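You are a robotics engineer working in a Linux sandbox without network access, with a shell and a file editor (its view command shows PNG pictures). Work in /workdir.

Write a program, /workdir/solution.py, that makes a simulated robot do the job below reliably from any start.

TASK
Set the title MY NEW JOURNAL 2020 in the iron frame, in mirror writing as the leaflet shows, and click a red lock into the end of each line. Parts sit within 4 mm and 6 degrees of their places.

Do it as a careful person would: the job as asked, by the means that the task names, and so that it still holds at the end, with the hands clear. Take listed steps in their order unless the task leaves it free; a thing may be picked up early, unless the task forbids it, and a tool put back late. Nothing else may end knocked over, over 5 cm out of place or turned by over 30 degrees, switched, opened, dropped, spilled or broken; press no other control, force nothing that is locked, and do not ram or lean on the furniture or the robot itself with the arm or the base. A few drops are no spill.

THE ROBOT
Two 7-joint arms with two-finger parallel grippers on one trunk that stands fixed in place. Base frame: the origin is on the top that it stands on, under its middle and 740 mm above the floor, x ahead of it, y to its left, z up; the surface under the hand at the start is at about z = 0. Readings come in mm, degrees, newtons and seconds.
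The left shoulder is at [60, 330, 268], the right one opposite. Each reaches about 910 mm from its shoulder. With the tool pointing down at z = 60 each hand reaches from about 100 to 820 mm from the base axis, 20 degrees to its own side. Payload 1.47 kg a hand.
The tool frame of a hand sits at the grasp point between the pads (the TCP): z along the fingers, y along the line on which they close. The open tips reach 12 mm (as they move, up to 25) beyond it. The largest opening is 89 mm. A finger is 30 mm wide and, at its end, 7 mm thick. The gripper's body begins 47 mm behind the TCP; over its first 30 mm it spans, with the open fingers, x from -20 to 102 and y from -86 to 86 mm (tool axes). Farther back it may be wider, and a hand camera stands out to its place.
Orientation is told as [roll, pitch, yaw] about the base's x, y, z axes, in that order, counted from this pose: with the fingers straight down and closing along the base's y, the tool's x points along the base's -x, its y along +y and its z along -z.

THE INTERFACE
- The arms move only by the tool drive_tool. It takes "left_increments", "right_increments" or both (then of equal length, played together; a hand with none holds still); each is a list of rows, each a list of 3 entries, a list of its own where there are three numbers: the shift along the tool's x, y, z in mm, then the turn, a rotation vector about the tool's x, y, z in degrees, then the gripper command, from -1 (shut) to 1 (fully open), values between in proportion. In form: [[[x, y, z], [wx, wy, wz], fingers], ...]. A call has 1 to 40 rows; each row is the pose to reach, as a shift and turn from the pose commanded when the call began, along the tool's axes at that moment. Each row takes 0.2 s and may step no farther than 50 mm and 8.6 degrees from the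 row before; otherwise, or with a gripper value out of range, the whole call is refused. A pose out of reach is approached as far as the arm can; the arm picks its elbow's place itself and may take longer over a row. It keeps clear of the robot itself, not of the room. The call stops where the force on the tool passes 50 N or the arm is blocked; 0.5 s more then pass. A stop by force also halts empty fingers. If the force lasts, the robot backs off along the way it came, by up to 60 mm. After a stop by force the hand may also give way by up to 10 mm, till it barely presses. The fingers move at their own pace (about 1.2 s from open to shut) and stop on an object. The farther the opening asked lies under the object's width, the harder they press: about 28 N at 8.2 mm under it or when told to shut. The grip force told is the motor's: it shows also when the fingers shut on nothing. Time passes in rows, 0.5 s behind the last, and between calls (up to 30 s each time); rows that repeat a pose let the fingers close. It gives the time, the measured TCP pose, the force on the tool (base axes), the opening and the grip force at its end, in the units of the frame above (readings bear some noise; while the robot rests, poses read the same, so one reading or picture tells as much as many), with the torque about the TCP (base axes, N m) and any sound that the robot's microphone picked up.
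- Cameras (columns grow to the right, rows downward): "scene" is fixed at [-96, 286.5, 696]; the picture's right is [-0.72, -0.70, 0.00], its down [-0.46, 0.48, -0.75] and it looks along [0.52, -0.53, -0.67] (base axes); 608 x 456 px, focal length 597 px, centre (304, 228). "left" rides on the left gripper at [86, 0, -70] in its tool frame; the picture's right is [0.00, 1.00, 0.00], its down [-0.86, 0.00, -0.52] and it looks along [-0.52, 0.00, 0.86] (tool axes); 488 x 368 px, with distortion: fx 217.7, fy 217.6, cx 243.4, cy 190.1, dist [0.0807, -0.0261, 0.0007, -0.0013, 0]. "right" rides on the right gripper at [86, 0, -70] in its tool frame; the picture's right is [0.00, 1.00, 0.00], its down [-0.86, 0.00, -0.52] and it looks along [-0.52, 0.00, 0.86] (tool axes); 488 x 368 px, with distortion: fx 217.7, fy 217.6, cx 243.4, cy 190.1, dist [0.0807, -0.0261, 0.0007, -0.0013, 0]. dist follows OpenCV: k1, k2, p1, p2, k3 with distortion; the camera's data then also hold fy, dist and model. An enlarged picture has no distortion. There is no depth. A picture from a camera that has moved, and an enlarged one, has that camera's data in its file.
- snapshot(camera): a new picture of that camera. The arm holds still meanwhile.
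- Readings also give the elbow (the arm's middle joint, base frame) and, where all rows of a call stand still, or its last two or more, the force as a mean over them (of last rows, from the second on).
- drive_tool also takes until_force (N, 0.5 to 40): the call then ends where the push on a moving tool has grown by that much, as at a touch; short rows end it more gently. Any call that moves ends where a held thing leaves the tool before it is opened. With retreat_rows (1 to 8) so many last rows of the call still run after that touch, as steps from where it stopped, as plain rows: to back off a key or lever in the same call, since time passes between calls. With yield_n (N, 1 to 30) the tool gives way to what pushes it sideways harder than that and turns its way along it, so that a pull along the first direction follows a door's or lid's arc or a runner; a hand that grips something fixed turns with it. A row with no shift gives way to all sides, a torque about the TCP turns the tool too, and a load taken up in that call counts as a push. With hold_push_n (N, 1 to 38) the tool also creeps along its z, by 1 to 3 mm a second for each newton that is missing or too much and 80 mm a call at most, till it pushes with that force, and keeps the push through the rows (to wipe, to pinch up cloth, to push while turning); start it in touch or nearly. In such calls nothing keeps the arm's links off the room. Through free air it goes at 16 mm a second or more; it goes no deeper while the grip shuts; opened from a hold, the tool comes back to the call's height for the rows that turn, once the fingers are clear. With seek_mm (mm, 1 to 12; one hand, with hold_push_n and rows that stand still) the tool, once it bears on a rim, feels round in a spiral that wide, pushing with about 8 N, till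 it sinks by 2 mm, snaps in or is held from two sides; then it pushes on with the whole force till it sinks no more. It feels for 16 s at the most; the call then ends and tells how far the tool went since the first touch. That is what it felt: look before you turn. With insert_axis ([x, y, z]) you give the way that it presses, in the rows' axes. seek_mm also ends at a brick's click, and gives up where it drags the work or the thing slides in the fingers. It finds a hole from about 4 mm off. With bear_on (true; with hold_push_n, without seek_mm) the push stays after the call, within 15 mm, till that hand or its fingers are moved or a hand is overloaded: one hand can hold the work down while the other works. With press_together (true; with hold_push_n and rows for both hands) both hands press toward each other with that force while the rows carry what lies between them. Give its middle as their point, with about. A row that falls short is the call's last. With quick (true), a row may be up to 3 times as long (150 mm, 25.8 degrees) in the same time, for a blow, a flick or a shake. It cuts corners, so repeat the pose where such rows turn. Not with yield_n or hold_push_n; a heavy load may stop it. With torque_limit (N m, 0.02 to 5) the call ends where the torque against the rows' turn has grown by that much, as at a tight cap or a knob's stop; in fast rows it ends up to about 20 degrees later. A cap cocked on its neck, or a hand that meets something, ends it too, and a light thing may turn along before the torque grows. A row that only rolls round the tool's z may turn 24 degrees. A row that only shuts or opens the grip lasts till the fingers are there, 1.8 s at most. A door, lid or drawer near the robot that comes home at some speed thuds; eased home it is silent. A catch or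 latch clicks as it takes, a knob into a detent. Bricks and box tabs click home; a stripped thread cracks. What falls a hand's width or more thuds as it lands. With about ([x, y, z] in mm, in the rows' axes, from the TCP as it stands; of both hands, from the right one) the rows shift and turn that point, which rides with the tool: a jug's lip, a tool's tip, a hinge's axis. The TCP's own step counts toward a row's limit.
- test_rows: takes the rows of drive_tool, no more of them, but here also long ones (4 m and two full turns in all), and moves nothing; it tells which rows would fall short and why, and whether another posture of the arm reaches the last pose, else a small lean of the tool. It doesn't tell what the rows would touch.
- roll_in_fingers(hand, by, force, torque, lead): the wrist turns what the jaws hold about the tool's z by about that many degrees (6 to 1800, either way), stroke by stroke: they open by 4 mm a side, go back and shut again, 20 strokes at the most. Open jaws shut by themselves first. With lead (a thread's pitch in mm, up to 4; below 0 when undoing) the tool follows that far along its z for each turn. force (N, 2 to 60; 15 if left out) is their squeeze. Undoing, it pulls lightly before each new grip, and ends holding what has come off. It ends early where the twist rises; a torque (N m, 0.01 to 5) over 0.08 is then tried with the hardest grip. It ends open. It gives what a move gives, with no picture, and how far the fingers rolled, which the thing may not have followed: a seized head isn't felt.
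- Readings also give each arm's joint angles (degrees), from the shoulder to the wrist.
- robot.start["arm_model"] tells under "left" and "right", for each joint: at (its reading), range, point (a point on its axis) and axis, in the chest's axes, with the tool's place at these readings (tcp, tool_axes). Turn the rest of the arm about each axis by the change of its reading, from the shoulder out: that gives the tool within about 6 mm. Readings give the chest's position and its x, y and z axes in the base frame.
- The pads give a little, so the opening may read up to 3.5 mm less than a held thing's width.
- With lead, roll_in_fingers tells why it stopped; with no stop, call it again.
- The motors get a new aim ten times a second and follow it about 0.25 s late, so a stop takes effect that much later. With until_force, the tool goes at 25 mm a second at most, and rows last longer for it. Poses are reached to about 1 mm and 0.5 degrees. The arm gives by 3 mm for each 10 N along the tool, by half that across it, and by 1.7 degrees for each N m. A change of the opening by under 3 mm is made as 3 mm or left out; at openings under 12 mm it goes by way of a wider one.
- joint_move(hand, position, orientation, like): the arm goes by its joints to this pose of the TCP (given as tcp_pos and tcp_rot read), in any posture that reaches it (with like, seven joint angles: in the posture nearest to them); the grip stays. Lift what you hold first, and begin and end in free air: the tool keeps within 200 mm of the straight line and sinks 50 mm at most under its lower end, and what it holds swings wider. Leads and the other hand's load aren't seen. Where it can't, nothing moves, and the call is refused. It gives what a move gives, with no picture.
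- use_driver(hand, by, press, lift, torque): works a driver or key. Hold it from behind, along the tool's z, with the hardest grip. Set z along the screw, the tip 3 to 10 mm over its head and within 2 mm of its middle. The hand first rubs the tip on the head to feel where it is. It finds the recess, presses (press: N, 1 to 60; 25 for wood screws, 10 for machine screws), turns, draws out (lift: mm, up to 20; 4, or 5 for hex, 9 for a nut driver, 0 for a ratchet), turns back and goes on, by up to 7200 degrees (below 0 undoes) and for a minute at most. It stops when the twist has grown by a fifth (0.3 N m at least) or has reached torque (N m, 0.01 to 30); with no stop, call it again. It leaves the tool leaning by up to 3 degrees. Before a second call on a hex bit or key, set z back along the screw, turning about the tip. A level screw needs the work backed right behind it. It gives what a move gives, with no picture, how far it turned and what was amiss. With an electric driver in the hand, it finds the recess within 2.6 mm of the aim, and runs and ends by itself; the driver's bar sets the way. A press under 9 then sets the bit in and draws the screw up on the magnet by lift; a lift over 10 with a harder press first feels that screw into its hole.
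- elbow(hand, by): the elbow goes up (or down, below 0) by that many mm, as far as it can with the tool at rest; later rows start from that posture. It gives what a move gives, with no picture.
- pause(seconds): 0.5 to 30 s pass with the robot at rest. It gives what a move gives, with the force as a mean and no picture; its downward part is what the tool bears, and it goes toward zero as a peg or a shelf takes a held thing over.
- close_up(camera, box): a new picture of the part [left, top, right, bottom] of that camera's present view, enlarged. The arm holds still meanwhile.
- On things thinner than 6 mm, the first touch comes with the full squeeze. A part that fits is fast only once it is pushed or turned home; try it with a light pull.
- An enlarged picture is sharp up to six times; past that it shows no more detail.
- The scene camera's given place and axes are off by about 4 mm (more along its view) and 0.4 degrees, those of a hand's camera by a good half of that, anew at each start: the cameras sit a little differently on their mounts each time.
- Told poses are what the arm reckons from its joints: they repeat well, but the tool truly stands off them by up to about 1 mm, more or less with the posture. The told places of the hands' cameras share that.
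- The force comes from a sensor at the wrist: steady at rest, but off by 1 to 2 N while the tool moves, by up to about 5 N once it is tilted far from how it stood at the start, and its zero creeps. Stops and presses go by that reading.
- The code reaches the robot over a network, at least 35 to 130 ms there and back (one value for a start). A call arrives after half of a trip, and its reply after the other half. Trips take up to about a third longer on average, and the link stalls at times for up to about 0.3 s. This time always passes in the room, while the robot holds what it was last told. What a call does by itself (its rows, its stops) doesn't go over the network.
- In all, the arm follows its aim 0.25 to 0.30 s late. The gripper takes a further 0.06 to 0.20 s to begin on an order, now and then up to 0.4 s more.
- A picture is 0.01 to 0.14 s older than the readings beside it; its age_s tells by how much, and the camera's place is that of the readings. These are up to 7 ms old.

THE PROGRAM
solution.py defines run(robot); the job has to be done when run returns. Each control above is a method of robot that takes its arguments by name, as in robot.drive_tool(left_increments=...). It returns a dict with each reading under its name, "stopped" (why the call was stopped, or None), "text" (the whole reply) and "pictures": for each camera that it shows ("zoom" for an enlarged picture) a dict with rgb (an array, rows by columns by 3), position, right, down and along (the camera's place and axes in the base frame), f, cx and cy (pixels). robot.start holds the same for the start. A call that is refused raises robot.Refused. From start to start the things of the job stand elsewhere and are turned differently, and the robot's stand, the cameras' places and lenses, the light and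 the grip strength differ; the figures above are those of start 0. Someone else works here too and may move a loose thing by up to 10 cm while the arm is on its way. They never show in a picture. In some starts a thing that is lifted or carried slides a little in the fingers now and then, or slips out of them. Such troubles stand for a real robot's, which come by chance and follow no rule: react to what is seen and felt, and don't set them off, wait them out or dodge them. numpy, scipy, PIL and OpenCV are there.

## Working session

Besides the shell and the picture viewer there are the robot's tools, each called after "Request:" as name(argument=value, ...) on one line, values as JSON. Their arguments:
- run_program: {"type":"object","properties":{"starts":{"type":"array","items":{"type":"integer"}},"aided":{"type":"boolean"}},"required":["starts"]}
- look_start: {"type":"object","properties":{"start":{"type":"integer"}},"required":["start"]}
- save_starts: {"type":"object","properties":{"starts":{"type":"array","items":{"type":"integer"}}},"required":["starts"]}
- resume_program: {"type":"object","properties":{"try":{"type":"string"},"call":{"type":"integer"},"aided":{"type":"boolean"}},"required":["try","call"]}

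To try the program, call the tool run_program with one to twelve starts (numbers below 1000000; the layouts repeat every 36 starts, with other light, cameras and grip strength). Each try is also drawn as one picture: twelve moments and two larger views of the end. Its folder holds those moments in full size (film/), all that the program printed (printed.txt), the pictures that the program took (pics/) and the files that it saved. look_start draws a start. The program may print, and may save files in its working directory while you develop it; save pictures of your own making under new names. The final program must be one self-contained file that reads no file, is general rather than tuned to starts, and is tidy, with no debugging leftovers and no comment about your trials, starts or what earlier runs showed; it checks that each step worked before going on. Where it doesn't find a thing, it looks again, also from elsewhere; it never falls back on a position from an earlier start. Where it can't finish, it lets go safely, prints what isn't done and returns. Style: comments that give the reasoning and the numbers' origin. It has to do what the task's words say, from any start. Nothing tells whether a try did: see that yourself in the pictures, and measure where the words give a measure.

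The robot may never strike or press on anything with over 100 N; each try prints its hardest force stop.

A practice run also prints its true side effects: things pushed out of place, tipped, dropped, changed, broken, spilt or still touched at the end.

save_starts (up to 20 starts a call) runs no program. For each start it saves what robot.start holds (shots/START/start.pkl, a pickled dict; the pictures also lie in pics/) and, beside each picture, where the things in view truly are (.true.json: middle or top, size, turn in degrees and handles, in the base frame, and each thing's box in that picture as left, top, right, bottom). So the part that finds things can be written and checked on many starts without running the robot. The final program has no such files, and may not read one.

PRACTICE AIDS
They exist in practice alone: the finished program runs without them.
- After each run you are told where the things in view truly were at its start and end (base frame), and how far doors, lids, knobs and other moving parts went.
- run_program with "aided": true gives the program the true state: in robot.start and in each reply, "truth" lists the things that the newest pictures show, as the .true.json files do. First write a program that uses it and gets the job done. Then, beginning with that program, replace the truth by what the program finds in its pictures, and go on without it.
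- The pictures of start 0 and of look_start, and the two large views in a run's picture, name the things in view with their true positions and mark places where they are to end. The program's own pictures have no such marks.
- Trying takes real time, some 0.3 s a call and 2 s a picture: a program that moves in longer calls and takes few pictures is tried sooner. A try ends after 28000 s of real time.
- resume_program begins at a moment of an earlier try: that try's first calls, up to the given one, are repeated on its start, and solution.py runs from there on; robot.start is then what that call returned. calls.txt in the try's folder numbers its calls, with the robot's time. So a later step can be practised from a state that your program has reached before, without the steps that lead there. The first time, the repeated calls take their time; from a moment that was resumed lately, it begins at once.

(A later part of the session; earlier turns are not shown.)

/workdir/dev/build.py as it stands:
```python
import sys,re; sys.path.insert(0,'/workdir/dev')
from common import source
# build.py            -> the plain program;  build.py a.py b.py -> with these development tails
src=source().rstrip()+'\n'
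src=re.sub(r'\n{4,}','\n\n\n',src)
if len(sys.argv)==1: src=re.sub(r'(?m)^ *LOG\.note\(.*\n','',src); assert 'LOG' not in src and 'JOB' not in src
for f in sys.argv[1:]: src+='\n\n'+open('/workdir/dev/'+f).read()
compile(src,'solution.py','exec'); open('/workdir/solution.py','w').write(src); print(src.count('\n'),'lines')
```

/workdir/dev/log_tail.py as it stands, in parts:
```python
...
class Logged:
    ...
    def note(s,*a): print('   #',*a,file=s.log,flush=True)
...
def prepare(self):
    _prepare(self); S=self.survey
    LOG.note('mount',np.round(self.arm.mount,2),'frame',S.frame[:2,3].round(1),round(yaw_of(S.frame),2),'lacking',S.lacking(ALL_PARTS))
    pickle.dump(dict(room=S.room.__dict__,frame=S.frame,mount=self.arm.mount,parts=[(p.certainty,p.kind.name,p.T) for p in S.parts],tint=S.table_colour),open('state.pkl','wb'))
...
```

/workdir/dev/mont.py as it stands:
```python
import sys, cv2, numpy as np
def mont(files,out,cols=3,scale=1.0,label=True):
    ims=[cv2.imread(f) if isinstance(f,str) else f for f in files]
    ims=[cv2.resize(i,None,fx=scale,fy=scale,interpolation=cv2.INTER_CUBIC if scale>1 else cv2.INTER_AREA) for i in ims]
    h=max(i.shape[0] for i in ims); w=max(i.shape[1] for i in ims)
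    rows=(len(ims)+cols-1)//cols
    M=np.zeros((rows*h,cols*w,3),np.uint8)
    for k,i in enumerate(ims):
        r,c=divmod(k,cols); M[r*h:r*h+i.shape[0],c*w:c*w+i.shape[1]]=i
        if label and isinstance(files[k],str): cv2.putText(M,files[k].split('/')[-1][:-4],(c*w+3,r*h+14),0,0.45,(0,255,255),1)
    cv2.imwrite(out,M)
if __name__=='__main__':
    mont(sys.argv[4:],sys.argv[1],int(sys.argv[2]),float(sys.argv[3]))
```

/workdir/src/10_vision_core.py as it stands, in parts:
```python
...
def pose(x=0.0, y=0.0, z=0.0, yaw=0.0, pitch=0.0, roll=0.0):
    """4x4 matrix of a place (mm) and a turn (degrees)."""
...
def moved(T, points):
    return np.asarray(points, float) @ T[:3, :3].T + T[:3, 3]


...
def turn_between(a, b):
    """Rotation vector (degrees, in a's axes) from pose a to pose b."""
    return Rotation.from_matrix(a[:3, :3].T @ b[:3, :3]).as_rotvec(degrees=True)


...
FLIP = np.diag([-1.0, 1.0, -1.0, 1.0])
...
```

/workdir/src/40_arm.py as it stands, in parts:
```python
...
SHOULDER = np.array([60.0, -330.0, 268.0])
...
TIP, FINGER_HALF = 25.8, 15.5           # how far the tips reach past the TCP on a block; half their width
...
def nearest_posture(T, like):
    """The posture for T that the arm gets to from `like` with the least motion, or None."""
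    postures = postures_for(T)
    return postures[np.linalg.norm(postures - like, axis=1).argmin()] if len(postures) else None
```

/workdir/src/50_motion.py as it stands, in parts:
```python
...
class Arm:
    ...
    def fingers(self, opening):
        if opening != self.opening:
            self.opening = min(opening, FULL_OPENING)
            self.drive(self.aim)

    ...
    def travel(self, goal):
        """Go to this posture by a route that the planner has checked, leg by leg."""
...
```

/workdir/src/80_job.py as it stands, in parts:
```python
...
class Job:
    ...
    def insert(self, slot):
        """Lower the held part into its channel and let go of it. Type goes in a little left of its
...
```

```bash
cd /workdir && cat src/80_job.py; cat src/00_head.py; cat dev/t_base.py; cat dev/log_tail.py
```

```text
# ---------------------------------------------------------------- the job

SHUT_TIP = 24.3         # how far the shut fingertips reach past the TCP; by touch on the table


def slots():
    """Each part's kind and pose in the frame, in the leaflet's order: the lines one by one, packed
    from the right, and then the locks, each in the middle of the space left at a line's end."""
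    letters, locks = [], []
    for names, y, half in LINES:
        edge = half
        for kind in map(KINDS.get, names):
            letters.append((kind, pose(edge - kind.width / 2, y, FLOOR)))
            edge -= kind.width
        locks.append((KINDS[LOCK], pose((edge - half) / 2, y, FLOOR)))
    return letters + locks


class Job:
    def __init__(self, robot):
        self.robot, self.room = robot, Room()
        self.start_views = {name: View(picture) for name, picture in robot.start["pictures"].items()}
        for name, view in self.start_views.items():
            self.room.add(view, 6 if name == "scene" else 2, table_tint(view))
        self.arm = Arm(robot, "right", self.room)
        self.survey = Survey(self.arm, self.room)
        self.handler = Handler(self.arm, self.survey)

    def prepare(self):
        """Fold the left arm away over its own base, then find the frame and the parts."""
        left, survey = Arm(self.robot, "left", self.room), self.survey
        left.planner.note_other_arm(self.arm.joints)
        with contextlib.suppress(NoWay):
            left.go(pose(340, 330, 400, 180))
        self.arm.planner.note_other_arm(left.joints)
        survey.frame = max((search_frame(view, table_tint(view)) for view in self.start_views.values()),
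                           key=lambda found: found[0])[1]
        survey.calibrate()
        survey.search(survey.frame[:2, 3], 420, lambda: not survey.lacking(ALL_PARTS), 8)

    def find(self, kind, around):
        """A part of this kind: one that has fallen, since it may be in the way, or else the nearest.
        If one is missing, look for it first `around` where it was lost and then everywhere: from
        above, at each unread lump, and on the frame."""
        survey = self.survey

        def complete():
            return kind.name not in survey.lacking(ALL_PARTS)

        for middle, spread, tries in ((around, 140, 2), (survey.frame[:2, 3], 500, 8), (around, 250, 4)):
            survey.search(middle, spread, complete, tries)
            for part in sorted(survey.parts, key=lambda part: np.linalg.norm(part.place - middle)):
                if (not complete() and not part.sure and part in survey.parts
                        and np.linalg.norm(part.place - middle) < 1.3 * spread):
                    survey.inspect(part.place, kind)
            if not complete():
                survey.inspect_frame(kind)
        found = [part for part in survey.parts if part.sure and part.kind is kind]
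        if not found:
            raise Lost("it is nowhere to be seen")
        return min(found, key=lambda part: (part.standing, np.linalg.norm(part.place - survey.frame[:2, 3])))

    def insert(self, slot):
        """Lower the held part into its channel and let go of it. Type goes in a little left of its
        place and slides home; a lock, with under 3 mm of play, first feels for the last letter."""
        arm, survey, handler = self.arm, self.survey, self.handler
        kind, (x, y, _) = handler.kind, slot[:3, 3]
        entry = x - (6 if kind.name == LOCK else 10)
        arm.go(survey.frame @ pose(entry, y, CARRY) @ handler.grip.hand)
        # The part and the frame are measured from the same spot, so the camera's errors cancel.
        part = handler.check_grip()
        seen = np.linalg.inv(survey.frame_below(moved(part, kind.corners))) @ part
        hold = np.linalg.inv(survey.frame @ pose(*seen[:3, 3], yaw_of(seen))) @ arm.measured
        LOG.note("seen", (seen[:3, 3] - [entry, y, CARRY]).round(1), round(yaw_of(seen), 1))

        def to(*place, **how):
            return arm.drive(survey.frame @ pose(*place) @ hold, **how)

        def where():
            return (np.linalg.inv(survey.frame) @ arm.aim @ np.linalg.inv(hold))[:3, 3]

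        def pack(home):
            """Push to the right till the line is tight, then ease off till nothing presses: a part
            that is lifted under a push drags its neighbour out."""
            free = arm.force
            for _ in range(5):
                before = where()[0]
                touched = to(home + 9, *where()[1:], step=0.6, touch=3)     # the arm gives up to 4 mm
                if not touched or where()[0] > home - 0.5 or where()[0] < before + 0.5:
                    break
            short = home - where()[0]
            LOG.note("slid", round(-short, 1))
            for _ in range(7):
                to(*where() - [0.8, 0, 0])
                if (free - arm.force) @ survey.frame[:3, 0] < 0.8:
                    break
            if not touched:
                raise Misfit("nothing stopped it along the channel")
            if short > 4.5:         # more than the picture of the held part can be off
                raise Misfit("it stuck on its way along the channel")

        if np.linalg.norm(seen[:2, 3] - [entry, y]) > 3:
            to(entry, y, CARRY)
        if to(entry, y, WOOD_TOP + 2.5, step=2.5, touch=5) and where()[2] > WOOD_TOP + 5:
            raise Misfit("it met something above the channel")
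        if kind.name == LOCK:
            pack(x + 1.4)
            entry = where()[0] - 0.9
        # The channel is 1 mm wider than the part; where it catches on the rim, try beside.
        for dx, dy in ((0, 0), (0, -0.7), (0, 0.7), (0, -1.4), (0, 1.4), (-0.8, 0), (0.8, 0), (-0.8, -0.7),
                       (-0.8, 0.7), (0.8, -0.7), (0.8, 0.7), (0, -2.1), (0, 2.1)):
            if dx or dy or kind.name == LOCK:
                to(entry + dx, y + dy, min(where()[2] + 1.2, WOOD_TOP + 2.5))
            caught = to(entry + dx, y + dy, FLOOR + 3.5, step=0.7, touch=3)
            LOG.note("down", dx, dy, round(where()[2], 1))
            if not caught:
                break
        else:
            raise Misfit("it would not enter the channel")
        if kind.name != LOCK:
            pack(x)
        if not to(*where()[:2], FLOOR - 6, step=0.7, touch=3):
            raise Trouble("it found no floor in the channel")
        LOG.note("floor", round(where()[2], 1))
        handler.let_go(6)

    def feel_top(self, kind, T):
        """Touch the part at T with the shut fingertips, which end 2.5 mm short of its neighbour.
        Gives how much higher it stands than one on the channel's floor."""
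        arm = self.arm
        arm.fingers(0)
        top = FLOOR + kind.height + SHUT_TIP
        target = pose(*moved(T, [kind.width / 2 - FINGER_HALF - 2.5, 0, 0])[:2], top, yaw_of(arm.aim))
        if not arm.drive(pose(z=8) @ target, step=3, touch=5):
            arm.drive(pose(z=-4) @ target, step=0.7, touch=3)
        LOG.note("top", round(arm.aim[2, 3] - top, 1))
        return arm.aim[2, 3] - top

    def click(self):
        """Press the lock under the fingertips home; the answer says whether it was heard to take."""
        arm = self.arm
        arm.settle()
        rest, snaps = arm.force, arm.snaps
        # The arm gives 1 mm for 2.4 N, and slews sideways as it does; locks take up to 35 N.
        for _ in range(14):
            push = arm.force - rest
            if arm.snaps > snaps or push[2] > 43:
                break
            arm.shift([*(0.1 * push[:2]), -np.clip((45 - push[2]) / 3, 0.7, 2.5)], step=0.9)
        LOG.note("pressed", (arm.force - rest).round(1), arm.snaps - snaps)
        return arm.snaps > snaps

    def secure(self, kind, slot):
        """Check the part that has just been let go, and click it home if it is a lock."""
        arm, survey = self.arm, self.survey
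        T = survey.seated(arm.look(moved(survey.frame @ slot, [0, 0, 15]), 35), kind, slot)
        if T is not None and kind.name != LOCK:
            return True
        # An unclicked lock stands 1 mm high; a part that rests on the rim stands 4 mm high or more.
        good = -2 < self.feel_top(kind, survey.frame @ slot if T is None else T) < 2.8
        good = good and (kind.name != LOCK or self.click())
        arm.rise()
        return good

    def mend(self, slot):
        """Set the last part in this slot's line again if it has been knocked out of its place."""
        placed = self.survey.placed
        last = [entry for entry in placed if entry[1][1, 3] == slot[1, 3]][-1:]
        if self.survey.audit(last):
            placed[:] = [entry for entry in placed if entry is not last[0]]
            self.set_part(*last[0])

    def set_part(self, kind, slot):
        """Bring one part home, taking each next step from how things stand after the last."""
        arm, survey, handler = self.arm, self.survey, self.handler

        def usable(grip):
            return handler.way_down(survey.frame @ slot @ grip.hand, DEPTH + 6, 5) is not None

        around, released, misfit, troubles = survey.frame[:2, 3], False, False, 0
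        for _ in range(40):
            try:
                arm.rise()
                if released:
                    if self.secure(kind, slot) or not handler.retake(kind, survey.frame @ slot, handler.grip):
                        return survey.placed.append((kind, slot))
                    released = False
                elif arm.load is None:
                    if misfit:
                        misfit = False
                        self.mend(slot)
                    part = self.find(kind, around)
                    around = part.place
                    handler.pick(part, usable)
                elif handler.grip.direct:
                    self.insert(slot)
                    released = True
                else:
                    handler.put_down(usable)
            except Lost:
                raise
            except Trouble as trouble:
                LOG.note("TROUBLE", kind.name, trouble)
                print(f"Setback with {kind.name} at {arm.reading['time_s']:.0f} s: {trouble}.")
                troubles, misfit = troubles + 1, misfit or isinstance(trouble, Misfit)
                if troubles == 12:
                    raise
                if isinstance(trouble, Slipped):
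                    around, released = arm.measured[:2, 3], False
                    survey.doubt(around)
                elif arm.load is not None and troubles % 2 == 0:      # a fresh grip may do better
                    handler.grip = handler.grip._replace(direct=False)
        raise Trouble("it took too many steps")

    def withdraw(self):
        """Stand whatever is still held on the table, and lift the hand clear."""
        with contextlib.suppress(Trouble):
            self.arm.rise()
            if self.arm.load is not None:
                self.handler.put_down(lambda grip: True)


def run(robot):
    job, todo = Job(robot), slots()
    LOG.note(globals().update(JOB=job))
    try:
        job.prepare()
        while todo:
            LOG.note("PART", todo[0][0].name)
            job.set_part(*todo[0])
            del todo[0]
        LOG.note("PART audit")
        for kind, _ in job.survey.audit(job.survey.placed):
            print(f"{kind.name} does not show in its place.")
    except (Trouble, robot.Refused) as trouble:
        print(f"Stopped: {trouble}. Not set:", *(kind.name for kind, _ in todo))
        job.withdraw()
"""Set MY * NEW / JOURNAL / 2020 in the iron frame in mirror writing, and lock each line.

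The right arm does the work; the left one is folded away.

1. The hand camera finds the frame and is calibrated on it. Where it sees bare table, the arm may
   go; the rest counts as wall or leaflet.
2. Each block is told by the outline of its raised face, which also gives its turn.
3. In the leaflet's order, each part is looked at again, taken from above by its head and foot
   sides, measured in the fingers, lowered into its channel and slid to the right till it touches.
   One that cannot be taken that way is first moved to free table and stood upright there.
4. Each lock is pressed with the shut fingertips till it is heard to click.

Every step is checked by sight or touch, and the next one follows from how things then stand.
Lengths are in mm, angles in degrees and forces in N; poses are 4x4 matrices.
"""
import collections
import contextlib
import copy
import functools
import itertools

import cv2
import numpy as np
from scipy.ndimage import (distance_transform_edt, gaussian_filter, grey_closing, maximum_filter,
                           maximum_filter1d, minimum_filter1d)
from scipy.optimize import least_squares
from scipy.sparse.csgraph import dijkstra
from scipy.spatial.transform import Rotation

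import sys; sys.path.insert(0,'/workdir/dev')
from t_grips import *
J=load('runs/019_start17'); H=J.handler; S=J.survey; P=J.arm.planner
kind=KINDS['U']; T=pose(112,-398,0,-23); p=Part(1,kind,T); S.parts=[p]
J.arm.reading['right_joint angles']=np.array([0,-14,0,157,0,36,-55.])
rows=[]
for toll,g in fetching_grips(kind,0):
    hand=T@g.hand; op=g.size+7; sp=gripper_spheres(round(op))
    if not clears_table(hand,op): continue
    above=P.postures(pose(z=CARRY)@hand,J.arm.joints)
    if not len(above): continue
    way=follow(above,[0,0,-CARRY])
    ga=P.gap(above,sp,0,own=0); gb=P.gap(way[-1],sp,0,own=0)
    ok=(np.abs(way[-1]-above).max(axis=1)<25)&np.all((way[-1]>JOINT_RANGE[0]+3)&(way[-1]<JOINT_RANGE[1]-3),axis=1)
    k=np.argmax(np.minimum(ga,gb)-100*~ok)
    L=arm_spheres(way[-1][k],sp); d=[int(ball_gap(L[6],o[None])[0]) for o in (PEDESTAL[:-2],PEDESTAL[-2:])]
    rows.append((min(ga[k],gb[k])-100*(not ok[k]),toll,np.degrees(np.arccos(hand[2,2])),ga[k],gb[k],ok[k],d,above[k],hand[:3,3],hand[2,0]))
for r in sorted(rows,key=lambda r:-r[0])[:14]: print('toll %d lean %.0f above %.0f down %.0f'%r[1:5],*r[5:9],'%.2f'%r[9])
print(len(rows))

# ---- development only: log every call, keep the state
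import pickle, time, traceback
class Logged:
    def __init__(s, r):
        s._r=r; s.start=r.start; s.Refused=r.Refused; s.n=0; s.log=open('log.txt','w'); s.fn={}; s.t0=time.time(); s.cap=1400
    def note(s,*a): print('   #',*a,file=s.log,flush=True)
    def __getattr__(s,name):
        if name not in s.fn:
            def f(**kw):
                s.n+=1
                if s.n>s.cap or time.time()-s.t0>2000: raise RuntimeError('cap')
                try: r=getattr(s._r,name)(**kw)
                except s.Refused as e:
                    print(s.n,name,'REFUSED',e,{k:np.round(v,1).tolist() for k,v in kw.items() if k in('position','orientation','like','box')},file=s.log,flush=True); raise
                h=kw.get('hand') or ('left' if 'left_increments' in kw else 'right'); t='%d %s'%(s.n,name[:5])
                if h+'_tcp_pos' in r:
                    t+=' t%.0f %s %s F%s w%s'%(r['time_s'],r[h+'_tcp_pos'],r[h+'_tcp_rot'],r[h+'_force'],r[h+'_gripper_width'])
                    if name=='joint_move': t+=' q%s dq%s'%(np.round(kw['like']).astype(int).tolist(),np.round(np.subtract(r[h+'_joint angles'],kw['like'])).astype(int).tolist())
                    if name=='drive_tool': t+=' by%s q%s'%(np.round(kw[h+'_increments'][-1][0],1).tolist(),np.round(r[h+'_joint angles']).astype(int).tolist())
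                if r.get('stopped'): t+=' STOP '+('touch' if 'changed by' in r['stopped'] else r['stopped'])
                if name=='test_rows': t+=' '+r['text'][:170]
                if r.get('heard'): t+=' HEARD '+str(r['heard'])
                print(t.replace(', ',','),file=s.log,flush=True); return r
            s.fn[name]=f
        return s.fn[name]
_run=run
_prepare=Job.prepare
def prepare(self):
    _prepare(self); S=self.survey
    LOG.note('mount',np.round(self.arm.mount,2),'frame',S.frame[:2,3].round(1),round(yaw_of(S.frame),2),'lacking',S.lacking(ALL_PARTS))
    pickle.dump(dict(room=S.room.__dict__,frame=S.frame,mount=self.arm.mount,parts=[(p.certainty,p.kind.name,p.T) for p in S.parts],tint=S.table_colour),open('state.pkl','wb'))
Job.prepare=prepare
def run(robot):
    global LOG
    LOG=Logged(robot)
    try: _run(LOG)
    except Exception: traceback.print_exc(file=LOG.log); print(traceback.format_exc()[-400:])
    try:
        S=JOB.survey; pickle.dump(dict(room=S.room.__dict__,frame=S.frame,mount=JOB.arm.mount,parts=[(p.certainty,p.kind.name,p.T) for p in S.parts],placed=[(k.name,T) for k,T in S.placed],tint=S.table_colour),open('end.pkl','wb'))
    except Exception: pass
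    print('calls',LOG.n,'real %.0f s'%(time.time()-LOG.t0),'cpu %.0f'%time.process_time())
```

```bash
cd /workdir && ls runs/028_start26 runs/028_start26/pics | head -60; sed -n '/PART U/,$p' runs/028_start26/log.txt | cut -c1-260 | head -50; python3 dev/t_base.py
```

```text
runs/028_start26:
calls.txt
end.pkl
film
film.png
log.txt
pics
printed.txt
solution.py
state.pkl

runs/028_start26/pics:
000_left.json
000_left.png
000_right.json
000_right.png
000_scene.json
000_scene.png
005_right.json
005_right.png
009_right.json
009_right.png
013_right.json
013_right.png
016_right.json
016_right.png
020_right.json
020_right.png
021_zoom.json
021_zoom.png
022_zoom.json
022_zoom.png
023_zoom.json
023_zoom.png
024_zoom.json
024_zoom.png
025_zoom.json
025_zoom.png
026_zoom.json
026_zoom.png
027_zoom.json
027_zoom.png
028_zoom.json
028_zoom.png
029_zoom.json
029_zoom.png
030_zoom.json
030_zoom.png
031_zoom.json
031_zoom.png
035_right.json
035_right.png
036_zoom.json
036_zoom.png
037_zoom.json
037_zoom.png
038_zoom.json
038_zoom.png
039_zoom.json
039_zoom.png
   # PART U
60 drive t77 [567.7,-145.2,309.4] [0.0,0.2,-160.2] F[-0.1,0.0,0.1] w39.2 by[-0.0,0.0,-0.0] q[19,12,1,89,0,79,0]
61 joint t80 [395.1,-437.6,233.9] [-16.2,-10.1,-101.9] F[-0.3,-0.1,0.2] w39.2 q[24,-11,-33,124,-15,83,-80] dq[-1,0,1,0,0,0,0]
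62 joint_move REFUSED it found no way there; nothing moved {'position': [132.5, -405.3, 78.2], 'like': [33.6, -34.5, -71.5, 161.8, -30.2, 84.4, -159.4], 'orientation': [-0.0, 45.0, -22.7]}
63 joint t82 [259.9,-469.9,153.0] [-26.3,14.4,-70.9] F[-0.6,-0.1,0.3] w39.2 q[28,-23,-52,143,-22,84,-120] dq[-2,0,1,0,0,0,-1]
64 joint_move REFUSED it found no way there; nothing moved {'position': [132.5, -405.3, 78.2], 'like': [33.6, -34.5, -71.5, 161.8, -30.2, 84.4, -159.4], 'orientation': [-0.0, 45.0, -22.7]}
65 joint t83 [193.9,-448.4,111.7] [-20.2,31.4,-52.2] F[-0.6,-0.1,0.3] w39.2 q[30,-28,-61,153,-26,84,-140] dq[-1,0,1,0,0,0,-1]
66 joint_move REFUSED it found no way there; nothing moved {'position': [132.5, -405.3, 78.2], 'like': [33.6, -34.5, -71.5, 161.8, -30.2, 84.4, -159.4], 'orientation': [-0.0, 45.0, -22.7]}
67 joint t84 [162.8,-429.0,93.2] [-12.5,39.4,-39.4] F[-0.4,-0.2,0.2] w39.2 q[31,-31,-66,157,-28,84,-150] dq[0,1,0,0,1,0,-1]
68 joint_move REFUSED it found no way there; nothing moved {'position': [132.5, -405.3, 78.2], 'like': [33.6, -34.5, -71.5, 161.8, -30.2, 84.4, -159.4], 'orientation': [-0.0, 45.0, -22.7]}
69 test_ right hand would fall short: row 3 (row 3: the arm would meet the robot's body; short by 11.0 mm and 4.0 degrees; no clear posture reaches the last pose from here)
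70 joint_move REFUSED it found no way there; nothing moved {'position': [132.5, -405.3, 78.2], 'like': [33.6, -34.5, -71.5, 161.8, -30.2, 84.4, -159.4], 'orientation': [-0.0, 45.0, -22.7]}
71 test_ right hand would fall short: row 3 (row 3: the arm would meet the robot's body; short by 11.0 mm and 4.0 degrees; no clear posture reaches the last pose from here)
72 joint t85 [185.0,-376.8,227.9] [-0.2,44.8,-23.0] F[-0.8,-0.2,0.3] w39.2 q[36,-43,-50,144,-11,109,-150] dq[0,0,0,0,0,0,0]
73 joint_move REFUSED it found no way there; nothing moved {'position': [132.5, -405.3, 78.2], 'like': [33.6, -34.5, -71.5, 161.8, -30.2, 84.4, -159.4], 'orientation': [-0.0, 45.0, -22.7]}
74 joint t86 [168.0,-398.2,146.7] [-1.6,45.3,-24.9] F[-0.7,-0.3,0.4] w39.2 q[35,-39,-61,153,-21,97,-155] dq[0,0,0,0,0,0,0]
75 joint_move REFUSED it found no way there; nothing moved {'position': [132.5, -405.3, 78.2], 'like': [33.6, -34.5, -71.5, 161.8, -30.2, 84.4, -159.4], 'orientation': [-0.0, 45.0, -22.7]}
76 test_ right hand would fall short: row 5,6 (row 5: the arm would meet the robot's body; short by 12.0 mm and 0.0 degrees; no clear posture reaches the last pose from here)
77 joint_move REFUSED it found no way there; nothing moved {'position': [132.5, -405.3, 78.2], 'like': [33.6, -34.5, -71.5, 161.8, -30.2, 84.4, -159.4], 'orientation': [-0.0, 45.0, -22.7]}
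78 test_ right hand would fall short: row 5,6 (row 5: the arm would meet the robot's body; short by 12.0 mm and 0.0 degrees; no clear posture reaches the last pose from here)
79 joint t88 [218.9,-367.4,296.6] [-1.8,44.9,-25.0] F[-0.8,-0.5,0.1] w39.2 q[41,-37,-48,131,-5,117,-146] dq[0,0,0,0,0,0,0]
80 joint_move REFUSED it found no way there; nothing moved {'position': [132.5, -405.3, 78.2], 'like': [33.6, -34.5, -71.5, 161.8, -30.2, 84.4, -159.4], 'orientation': [-0.0, 45.0, -22.7]}
81 joint t89 [191.5,-405.9,175.8] [-4.3,45.2,-28.8] F[-0.6,-0.3,0.4] w39.2 q[37,-36,-59,147,-17,101,-153] dq[0,0,-1,0,0,0,0]
82 joint_move REFUSED it found no way there; nothing moved {'position': [132.5, -405.3, 78.2], 'like': [33.6, -34.5, -71.5, 161.8, -30.2, 84.4, -159.4], 'orientation': [-0.0, 45.0, -22.7]}
83 joint t90 [163.8,-411.8,123.0] [-3.2,45.1,-26.8] F[-0.5,-0.4,0.3] w39.2 q[36,-35,-66,154,-24,93,-156] dq[0,0,0,0,0,0,0]
84 joint_move REFUSED it found no way there; nothing moved {'position': [132.5, -405.3, 78.2], 'like': [33.6, -34.5, -71.5, 161.8, -30.2, 84.4, -159.4], 'orientation': [-0.0, 45.0, -22.7]}
85 test_ right hand would fall short: row 3,4 (row 3: the arm would meet the robot's body; short by 7.0 mm and 0.0 degrees; no clear posture reaches the last pose from here)
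86 drive t92 [164.0,-411.9,123.1] [-3.3,45.0,-26.9] F[-0.5,-0.4,0.2] w33.2 by[0.0,0.0,0.0] q[36,-36,-66,154,-24,93,-156]
87 joint_move REFUSED it found no way there; nothing moved {'position': [132.5, -405.3, 78.2], 'like': [33.6, -34.5, -71.5, 161.8, -30.2, 84.4, -159.4], 'orientation': [-0.0, 45.0, -22.7]}
88 test_ right hand would fall short: row 3,4 (row 3: the arm would meet the robot's body; short by 6.0 mm and 0.0 degrees; no clear posture reaches the last pose from here)
89 joint t93 [186.1,-377.4,228.9] [-0.4,44.7,-23.0] F[-0.9,-0.4,0.4] w33.2 q[36,-43,-50,144,-11,109,-150] dq[0,0,0,0,0,0,0]
90 joint_move REFUSED it found no way there; nothing moved {'position': [132.5, -405.3, 78.2], 'like': [33.6, -34.5, -71.5, 161.8, -30.2, 84.4, -159.4], 'orientation': [-0.0, 45.0, -22.7]}
91 joint t94 [168.4,-399.5,146.9] [-1.3,45.3,-24.7] F[-0.7,-0.5,0.4] w33.2 q[35,-39,-61,153,-21,97,-154] dq[0,0,0,0,0,0,0]
92 joint_move REFUSED it found no way there; nothing moved {'position': [132.5, -405.3, 78.2], 'like': [33.6, -34.5, -71.5, 161.8, -30.2, 84.4, -159.4], 'orientation': [-0.0, 45.0, -22.7]}
93 test_ right hand would fall short: row 5,6 (row 5: the arm would meet the robot's body; short by 11.0 mm and 0.0 degrees; no clear posture reaches the last pose from here)
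94 joint t95 [219.1,-367.8,296.6] [-1.7,44.8,-24.9] F[-0.7,-0.3,0.4] w33.2 q[41,-37,-48,131,-5,117,-147] dq[-1,0,1,0,0,0,0]
95 joint_move REFUSED it found no way there; nothing moved {'position': [132.5, -405.3, 78.2], 'like': [33.6, -34.5, -71.5, 161.8, -30.2, 84.4, -159.4], 'orientation': [-0.0, 45.0, -22.7]}
96 joint t97 [191.6,-407.2,176.1] [-4.8,45.0,-29.0] F[-0.7,-0.4,0.4] w33.2 q[37,-36,-59,147,-17,101,-153] dq[1,0,0,0,0,0,0]
97 joint_move REFUSED it found no way there; nothing moved {'position': [132.5, -405.3, 78.2], 'like': [33.6, -34.5, -71.5, 161.8, -30.2, 84.4, -159.4], 'orientation': [-0.0, 45.0, -22.7]}
98 joint t98 [163.1,-412.5,123.6] [-3.5,45.2,-27.3] F[-0.5,-0.4,0.3] w33.2 q[35,-35,-66,154,-24,93,-156] dq[0,0,0,0,0,0,0]
99 joint_move REFUSED it found no way there; nothing moved {'position': [132.5, -405.3, 78.2], 'like': [33.6, -34.5, -71.5, 161.8, -30.2, 84.4, -159.4], 'orientation': [-0.0, 45.0, -22.7]}
100 test_ right hand would fall short: row 3,4 (row 3: the arm would meet the robot's body; short by 6.0 mm and 0.0 degrees; no clear posture reaches the last pose from here)
101 joint t100 [360.7,-329.5,330.3] [0.0,0.0,-29.8] F[0.0,0.0,0.0] w33.2 q[0,-35,0,131,0,84,-150] dq[2,0,-2,0,-1,0,1]
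102 joint_move REFUSED it found no way there; nothing moved {'position': [132.5, -405.3, 78.2], 'like': [33.6, -34.5, -71.5, 161.8, -30.2, 84.4, -159.4], 'orientation': [-0.0, 45.0, -22.7]}
103 joint t102 [271.6,-422.0,191.7] [-3.3,20.4,-31.6] F[-0.3,0.0,0.2] w33.2 q[18,-35,-37,147,-16,84,-154] dq[0,0,0,0,0,0,0]
104 joint_move REFUSED it found no way there; nothing moved {'position': [132.5, -405.3, 78.2], 'like': [33.6, -34.5, -71.5, 161.8, -30.2, 84.4, -159.4], 'orientation': [-0.0, 45.0, -22.7]}
105 joint t103 [206.0,-424.9,125.8] [-3.1,32.7,-28.6] F[-0.9,-0.2,0.4] w33.2 q[26,-35,-54,154,-23,84,-157] dq[0,0,0,0,0,0,-1]
106 joint_move REFUSED it found no way there; nothing moved {'position': [132.5, -405.3, 78.2], 'like': [33.6, -34.5, -71.5, 161.8, -30.2, 84.4, -159.4], 'orientation': [-0.0, 45.0, -22.7]}
107 joint t104 [169.8,-416.8,99.1] [-1.8,38.8,-26.0] F[-0.7,-0.4,0.4] w33.2 q[30,-34,-63,158,-26,84,-158] dq[-1,0,1,0,0,0,-1]
108 joint_move REFUSED it found no way there; nothing moved {'position': [132.5, -405.3, 78.2], 'like': [33.6, -34.5, -71.5, 161.8, -30.2, 84.4, -159.4], 'orientation': [-0.0, 45.0, -22.7]}
toll 1030 lean 45 above 29 down 19 True [28, 18] [   8.  -26.  -64.  162.  -18.   78. -161.] [ 123. -412.   34.] -0.71
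toll 990 lean 35 above 28 down 15 True [28, 15] [  83.   40. -126.  169.   26.   78.  -25.] [ 121. -410.   35.] 0.57
toll 680 lean 45 above 24 down 13 True [25, 13] [  20.  -29.  -68.  162.  -24.   81. -161.] [ 127. -409.   34.] -0.71
toll 946 lean 24 above 27 down 12 True [26, 11] [  28.   52.  -98.  161. -138.  -64.  115.] [ 119. -406.   35.] 0.41
toll 330 lean 45 above 22 down 11 True [23, 11] [  33.  -34.  -71.  162.  -30.   84. -160.] [ 131. -406.   34.] -0.71
toll 640 lean 35 above 22 down 10 True [22, 9] [  88.   45. -121.  169.   27.   79.  -33.] [ 124. -407.   35.] 0.57
toll 330 lean 45 above 20 down 9 True [20, 9] [  31.  -33.  -70.  162.  -30.   84. -161.] [ 129. -405.   34.] -0.71
toll 330 lean 45 above 19 down 9 True [20, 8] [  27.   35. -116.  166.   35.   86.  166.] [ 103. -420.   34.] -0.71
toll 290 lean 35 above 21 down 8 True [20, 7] [  9. -39. -49. 170. -29.  80.  15.] [ 128. -405.   35.] 0.57
toll 1030 lean 45 above 18 down 7 True [18, 7] [ -10.  -38.  -73.  164.  -21.   79. -145.] [ 114. -416.   34.] -0.71
toll 596 lean 24 above 21 down 6 True [20, 6] [  36.   56.  -99.  161. -137.  -65.  106.] [ 120. -404.   35.] 0.41
toll 680 lean 45 above 16 down 6 True [17, 5] [  39.   31. -118.  165.   30.   83.  167.] [ 109. -416.   34.] -0.71
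toll 290 lean 35 above 7 down 6 True [5, 7] [  14.  -43.  -55.  169.  -33.   83. -161.] [ 128. -405.   35.] -0.57
toll 290 lean 35 above 18 down 6 True [18, 5] [  52.   43. -137.  173.   34.   83.   -6.] [ 104. -417.   35.] 0.57
196
```

Request:
look_start(start=26)

```text
time_s: 0.0
left_tcp_pos: [387.6, -54.7, 313.0]
left_tcp_rot: [0.1, 0.1, 0.1]
left_force: [0.0, 0.0, 0.0]
left_ft_torque: [0.0, 0.0, 0.0]
left_gripper_width: 88.8
left_grip_force: 0.1
left_joint angles: [44.4, 5.2, 5.5, 96.8, -0.5, 78.2, -130.0]
left_elbow: [113.1, 271.1, 555.0]
right_tcp_pos: [152.9, -608.5, 322.5]
right_tcp_rot: [-0.1, 0.0, 0.1]
right_force: [0.0, 0.0, 0.0]
right_ft_torque: [0.0, 0.0, 0.0]
right_gripper_width: 88.8
right_grip_force: 0.1
right_joint angles: [-66.0, -36.6, -4.0, 133.6, -2.4, 82.9, 111.0]
right_elbow: [3.1, -210.1, 534.0]
chest position: [0.1, -0.1, 268.2]
chest axes: [[1.0, 0.0004, 0.0], [-0.0004, 1.0, 0.0], [0.0, 0.0, 1.0]]
pictures: runs/029_start26/pics/000_scene.png, runs/029_start26/pics/000_right.png, runs/029_start26/pics/000_left.png
```

View /workdir/runs/029_start26/pics/000_scene.png

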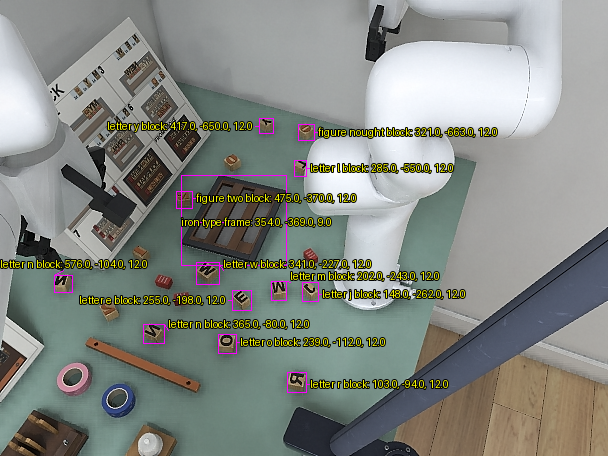

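```bash
cd /workdir && ls runs/028_start26/pics/*.png | tr '\n' ' '; cat dev/pic.py; cat dev/t_grips.py; sed -n 1,60p runs/028_start26/log.txt | cut -c1-150 | grep -v close_ | head -40
```

```text
runs/028_start26/pics/000_left.png runs/028_start26/pics/000_right.png runs/028_start26/pics/000_scene.png runs/028_start26/pics/005_right.png runs/028_start26/pics/009_right.png runs/028_start26/pics/013_right.png runs/028_start26/pics/016_right.png runs/028_start26/pics/020_right.png runs/028_start26/pics/021_zoom.png runs/028_start26/pics/022_zoom.png runs/028_start26/pics/023_zoom.png runs/028_start26/pics/024_zoom.png runs/028_start26/pics/025_zoom.png runs/028_start26/pics/026_zoom.png runs/028_start26/pics/027_zoom.png runs/028_start26/pics/028_zoom.png runs/028_start26/pics/029_zoom.png runs/028_start26/pics/030_zoom.png runs/028_start26/pics/031_zoom.png runs/028_start26/pics/035_right.png runs/028_start26/pics/036_zoom.png runs/028_start26/pics/037_zoom.png runs/028_start26/pics/038_zoom.png runs/028_start26/pics/039_zoom.png runs/028_start26/pics/040_zoom.png runs/028_start26/pics/041_zoom.png runs/028_start26/pics/042_zoom.png runs/028_start26/pics/043_zoom.png runs/028_start26/pics/047_right.png runs/028_start26/pics/048_zoom.png runs/028_start26/pics/049_zoom.png runs/028_start26/pics/050_zoom.png runs/028_start26/pics/051_zoom.png runs/028_start26/pics/052_zoom.png runs/028_start26/pics/056_right.png runs/028_start26/pics/057_zoom.png runs/028_start26/pics/061_right.png runs/028_start26/pics/064_right.png runs/028_start26/pics/065_zoom.png runs/028_start26/pics/066_zoom.png runs/028_start26/pics/067_zoom.png import sys; sys.path.insert(0,'/workdir/dev')
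from common import *
# pic.py run n n n [run n n ...] : the pictures at or before these calls of the log
ims=[]
for a in sys.argv[1:]:
    if not a.isdigit(): P=picfiles('/workdir/runs/'+a); continue
    n=max(k for k in P if k<=int(a)); im=cv2.imread(P[n]); cv2.putText(im,str(n),(4,16),0,.55,(0,255,255),1); ims.append(im)
mont(ims,'/workdir/v/a.png',min(4,len(ims)),1)
import os,sys; sys.path.insert(0,'/workdir/dev')
from common import *
exec(source('80'))
np.set_printoptions(suppress=True,precision=0,linewidth=170)
class R: pass
def load(run,f='state.pkl'):
    s=int(run.split('start')[1].strip('/')); st=pickle.load(open(run+'/'+f,'rb')); r=R(); r.start=pickle.load(open(f'/workdir/shots/{s%18}/start.pkl','rb'))
    J=Job(r); J.room.__dict__.update(st['room']); J.survey.frame=st['frame']; J.survey.parts=[Part(c,KINDS[n],T) for c,n,T in st['parts']]
    J.arm.planner.note_other_arm(np.array([0,-36,0,120,0,96,0.])); return J
if __name__=='__main__':
  for run in sys.argv[1:]:
    J=load(run); H=J.handler; S=J.survey; out=[]; t0=time.time()
    for kind,slot in slots():
        def usable(grip): return H.way_down(S.frame@slot@grip.hand,DEPTH+6,5) is not None
        home=H.way_down(S.frame@slot@direct_grips(kind)[0].hand,32,5) or H.way_down(S.frame@slot@direct_grips(kind)[1].hand,32,5); J.arm.reading['right_joint angles']=home[1]
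        c=[p for p in S.parts if p.sure and p.kind is kind]
        if not c: out.append(kind.name+':missing'); continue
        p=min(c,key=lambda p:np.linalg.norm(p.place-S.frame[:2,3])); t=time.time()
        w=next(iter(H.approaches(p,usable)),None)
        if w is None: out.append(kind.name+':NONE%s'%p.place)
        else:
            T,g,op,q=w; r=J.arm.planner.route(home[1],q,gripper_spheres(round(op))); lean=np.degrees(np.arccos(g.hand[2,2]))
            out.append('%s:%s%s s%.0f g%.0f f%.0f r%s'%(kind.name,'D' if g.direct else 'F%.0f'%lean,'' if op-g.size>10 else 'n',strain(q),J.arm.planner.gap(q,gripper_spheres(round(op)),0)[0],H.finger_room(T@g.hand,op,p),r and len(r))+(' %.0fs'%(time.time()-t) if time.time()-t>2 else ''))
        S.parts.remove(p); S.placed.append((kind,slot))
    print(run,'%.0fs'%(time.time()-t0),' | '.join(out))
1 joint t4 [340.1,329.8,399.6] [0.1,0.1,179.8] F[-0.1,0.0,-0.2] w88.8 q[0,-36,0,120,0,96,0] dq[0,0,0,0,0,0,0]
2 joint t11 [471.0,-330.3,230.2] [0.0,-0.2,-84.1] F[0.1,0.0,0.0] w88.8 q[0,-11,0,128,0,63,-96] dq[0,0,0,0,0,0,0]
3 pause t12 [471.0,-330.4,230.1] [0.0,-0.1,-84.2] F[0.0,0.1,0.0] w88.8
4 snaps
   # frame_in 0.85 0.98 [ 357.  -365.8    1. ] -84.7
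5 joint t19 [377.5,-364.2,110.1] [0.1,-0.1,5.2] F[-0.1,0.0,0.0] w88.8 q[-27,-19,22,157,11,42,161] dq[-1,0,1,0,1,0,0]
6 pause t20 [377.6,-364.2,110.2] [0.1,-0.2,5.3] F[0.1,0.0,-0.1] w88.8
7 snaps
   # frame_in 0.82 0.96 [ 354.1 -366.7    1.7] -84.9
8 joint t24 [236.5,-401.0,230.3] [-0.2,-0.2,95.3] F[0.2,0.1,-0.2] w88.8 q[-22,-63,0,161,0,82,63] dq[0,0,0,0,0,0,0]
9 pause t25 [236.8,-401.0,230.3] [-0.1,-0.2,95.2] F[0.2,0.0,0.0] w88.8
10 snaps
   # frame_in 0.83 0.89 [ 353.7 -369.6    2.2] -85.0
11 joint t28 [333.1,-371.5,109.9] [-0.1,0.0,-174.9] F[-0.1,-0.1,0.3] w88.8 q[-9,-28,0,165,0,44,-14] dq[0,0,0,0,0,0,0]
12 pause t29 [333.3,-371.5,110.0] [-0.1,0.0,-174.9] F[0.0,0.0,-0.1] w88.8
13 snaps
   # frame_in 0.81 0.96 [ 356.5 -368.8    1.2] -84.7
14 joint t34 [285.6,-412.4,310.5] [-0.2,0.0,24.9] F[-0.2,-0.3,-0.2] w88.8 q[-20,-48,0,142,0,86,135] dq[1,0,-1,0,-1,0,1]
15 pause t35 [285.6,-412.3,310.3] [-0.2,0.1,25.0] F[0.0,-0.2,-0.1] w88.8
16 snaps
17 close
18 close
19 close
20 close
21 close
22 close
23 close
24 close
25 close
26 close
27 close
28 joint t46 [300.3,-330.3,309.8] [-0.1,-0.2,-45.1] F[-0.1,-0.1,-0.1] w88.8 q[0,-48,0,142,0,86,-135] dq[2,0,-2,0,-1,0,2]
29 pause t47 [300.3,-330.3,309.8] [-0.1,-0.2,-45.2] F[0.1,-0.1,-0.1] w88.8
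30 snaps
31 close
32 close
33 close
34 close
35 close
36 close
```

```bash
cd /workdir && python3 - <<'E'
import sys; sys.path.insert(0,'dev')
from common import *
import json,glob
ims=[]
for f in sorted(glob.glob('runs/028_start26/pics/*_right.png')):
    im=cv2.imread(f); cv2.putText(im,f[-13:-10],(4,16),0,.55,(0,255,255),1); ims.append(im)
mont(ims[:12],'v/a.png',4,1)
E
```

```text
(no output)
```

View /workdir/v/a.png

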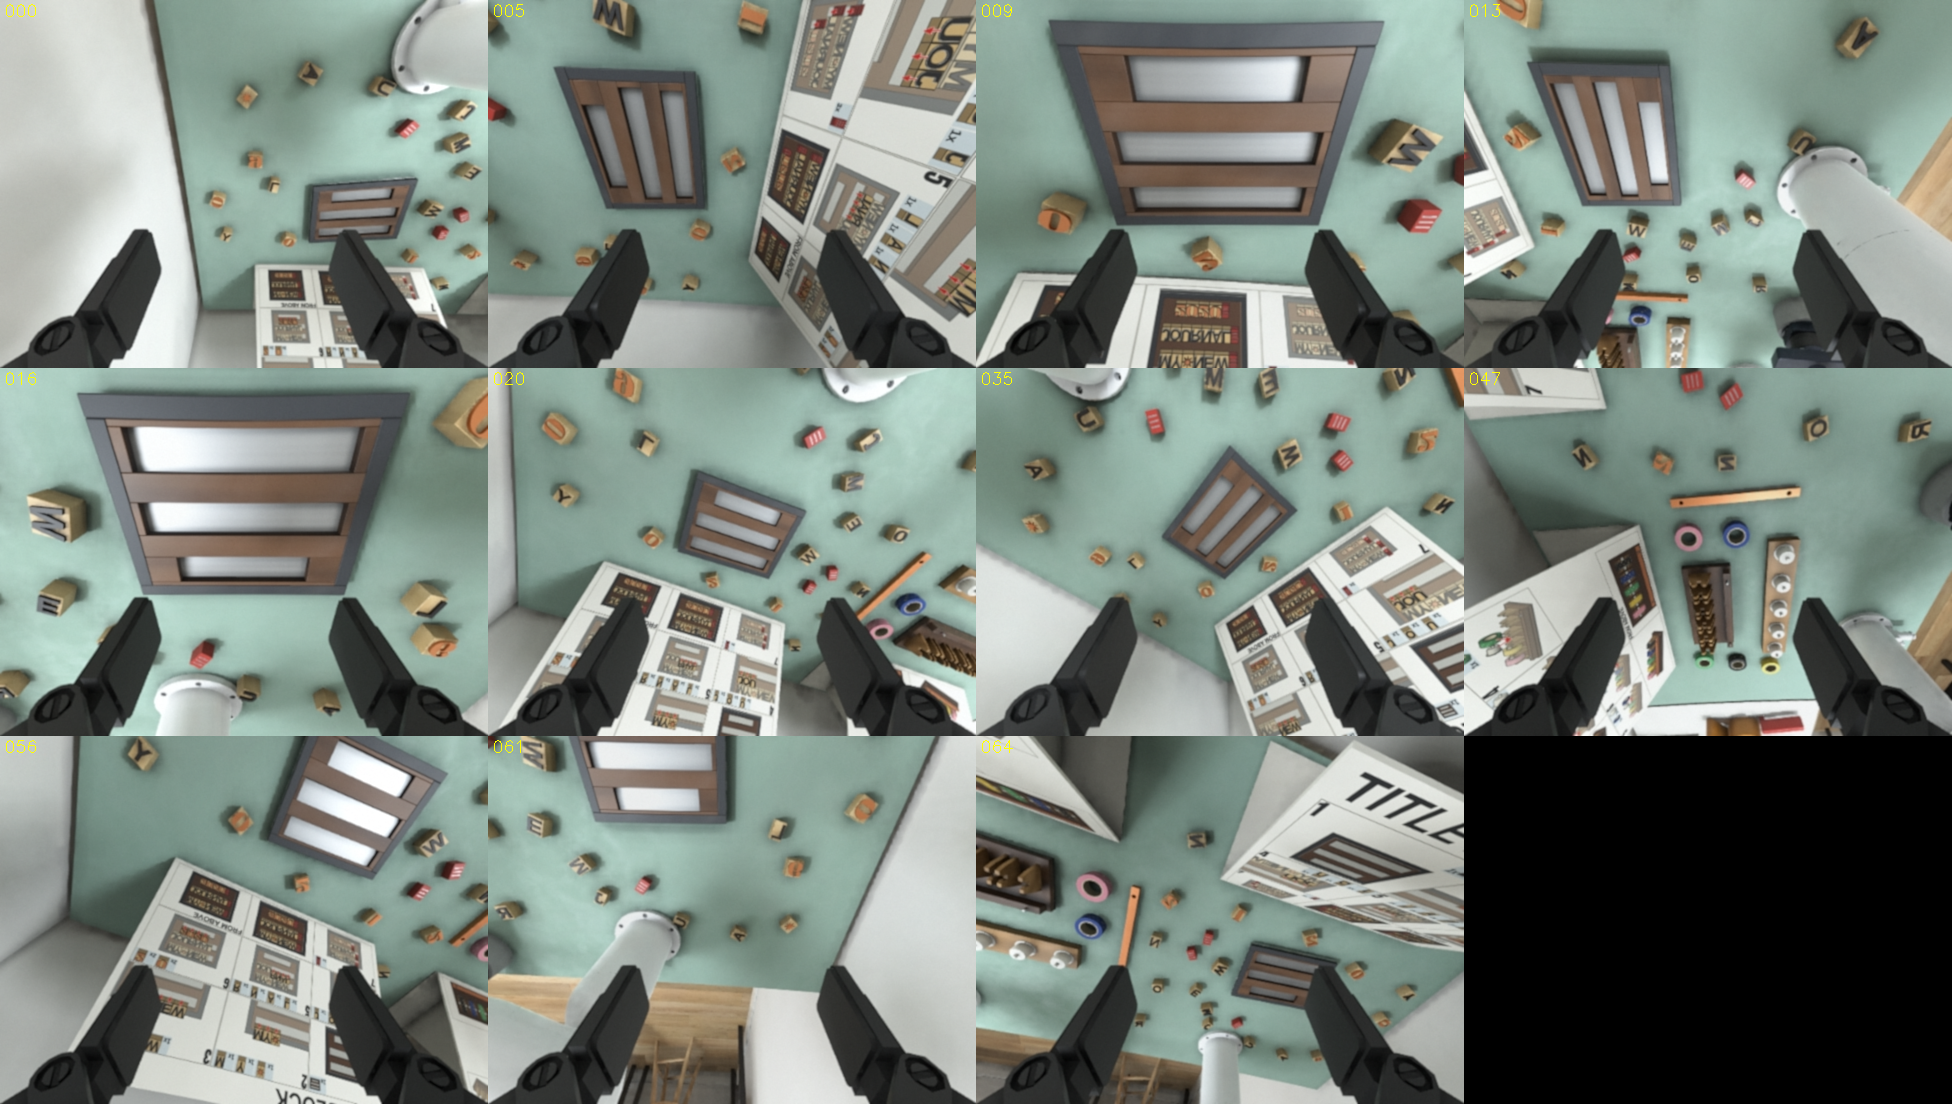

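```bash
cd /workdir && cat > dev/x_oracle.py <<'E'
import re, pickle
def run(robot):
    global JOB
    job=JOB=Job(robot); job.prepare(); LOG.cap=LOG.n+400; arm=job.arm
    LOG.note('PART U')
    arm.fingers(39)
    def rows(poses,opening):
        flip=FLIP.diagonal()[:3]
        return [[(moved(np.linalg.inv(arm.aim),G[:3,3])*flip).tolist(),(turn_between(arm.aim,G)*flip).tolist(),2*opening/89-1] for G in poses]
    def tip_pose(r,az,z,lean,off=0,roll=0):
        x,y=SHOULDER[:2]+r*np.array([np.cos(np.radians(az)),np.sin(np.radians(az))])
        return pose(x,y,z,az+off)@pose(pitch=lean)@pose(yaw=roll)@pose(z=TIP)
    out=[]
    def probe(az,z,lean,off,roll,opening):
        A=tip_pose(190,az,max(z,60),lean,off,roll); B=tip_pose(170,az,z,lean,off,roll); C=tip_pose(40,az,z,lean,off,roll)
        t=robot._r.test_rows(right_increments=rows([A,B,C],opening))['text']
        LOG.note(az,z,lean,off,roll,opening,'|',t[:260]); out.append((az,z,lean,off,roll,opening,t))
    for roll,like in ((0,[30,-28,-61,153,-26,84,-140]),(180,[9,-30,-49,160,-29,80,15])):
        G=tip_pose(190,-52,90,45 if roll==0 else 35,20,roll)
        q=nearest_posture(G,np.array(like)); LOG.note('stage',q.round(0))
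        try: arm.travel(q)
        except Trouble as e: LOG.note('no',e); continue
        for op in (39,0,89):
            probe(-52,15,45 if roll==0 else 35,20,roll,op)
        for lean in ((35,45,55,65,75) if roll==0 else (20,28,35)):
            for z in (15,60):
                for off in (0,29):
                    probe(-52,z,lean,off,roll,39)
        for off in (-30,60):
            probe(-52,15,45 if roll==0 else 35,off,roll,39)
        if roll==0:
            for r2 in (45,90,-45,-90): probe(-52,20,45,0,r2,39)
        arm.fingers(0)
        for lean in ((45,60) if roll==0 else (35,)):
            for off in (0,29): probe(-52,15,lean,off,roll,0)
        arm.fingers(39)
    pickle.dump(out,open('oracle.pkl','wb'))
E
python3 dev/build.py x_oracle.py log_tail.py; grep -n "def pose" -A8 src/10_vision_core.py; grep -n "def turn_between" -A5 src/10_vision_core.py; grep -n "FLIP" src/10_vision_core.py
```

```text
2006 lines
3:def pose(x=0.0, y=0.0, z=0.0, yaw=0.0, pitch=0.0, roll=0.0):
4-    """4x4 matrix of a place (mm) and a turn (degrees)."""
5-    (cy, cp, cr), (sy, sp, sr) = (f(np.radians([yaw, pitch, roll])) for f in (np.cos, np.sin))
6-    return np.array([[cy * cp, cy * sp * sr - sy * cr, cy * sp * cr + sy * sr, x],
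7-                     [sy * cp, sy * sp * sr + cy * cr, sy * sp * cr - cy * sr, y],
8-                     [-sp, cp * sr, cp * cr, z],
9-                     [0.0, 0.0, 0.0, 1.0]])
10-
11-
28:def turn_between(a, b):
29-    """Rotation vector (degrees, in a's axes) from pose a to pose b."""
30-    return Rotation.from_matrix(a[:3, :3].T @ b[:3, :3]).as_rotvec(degrees=True)
31-
32-
33-def angle_between(a, b):
42:# and yaw are the numbers the robot tells. FLIP takes them to the tool's own axes and back.
43:FLIP = np.diag([-1.0, 1.0, -1.0, 1.0])
53:CAMERA_ON_HAND = FLIP @ np.array([[0, -0.8552, -0.5182, 86], [1, 0, 0, 0],
```

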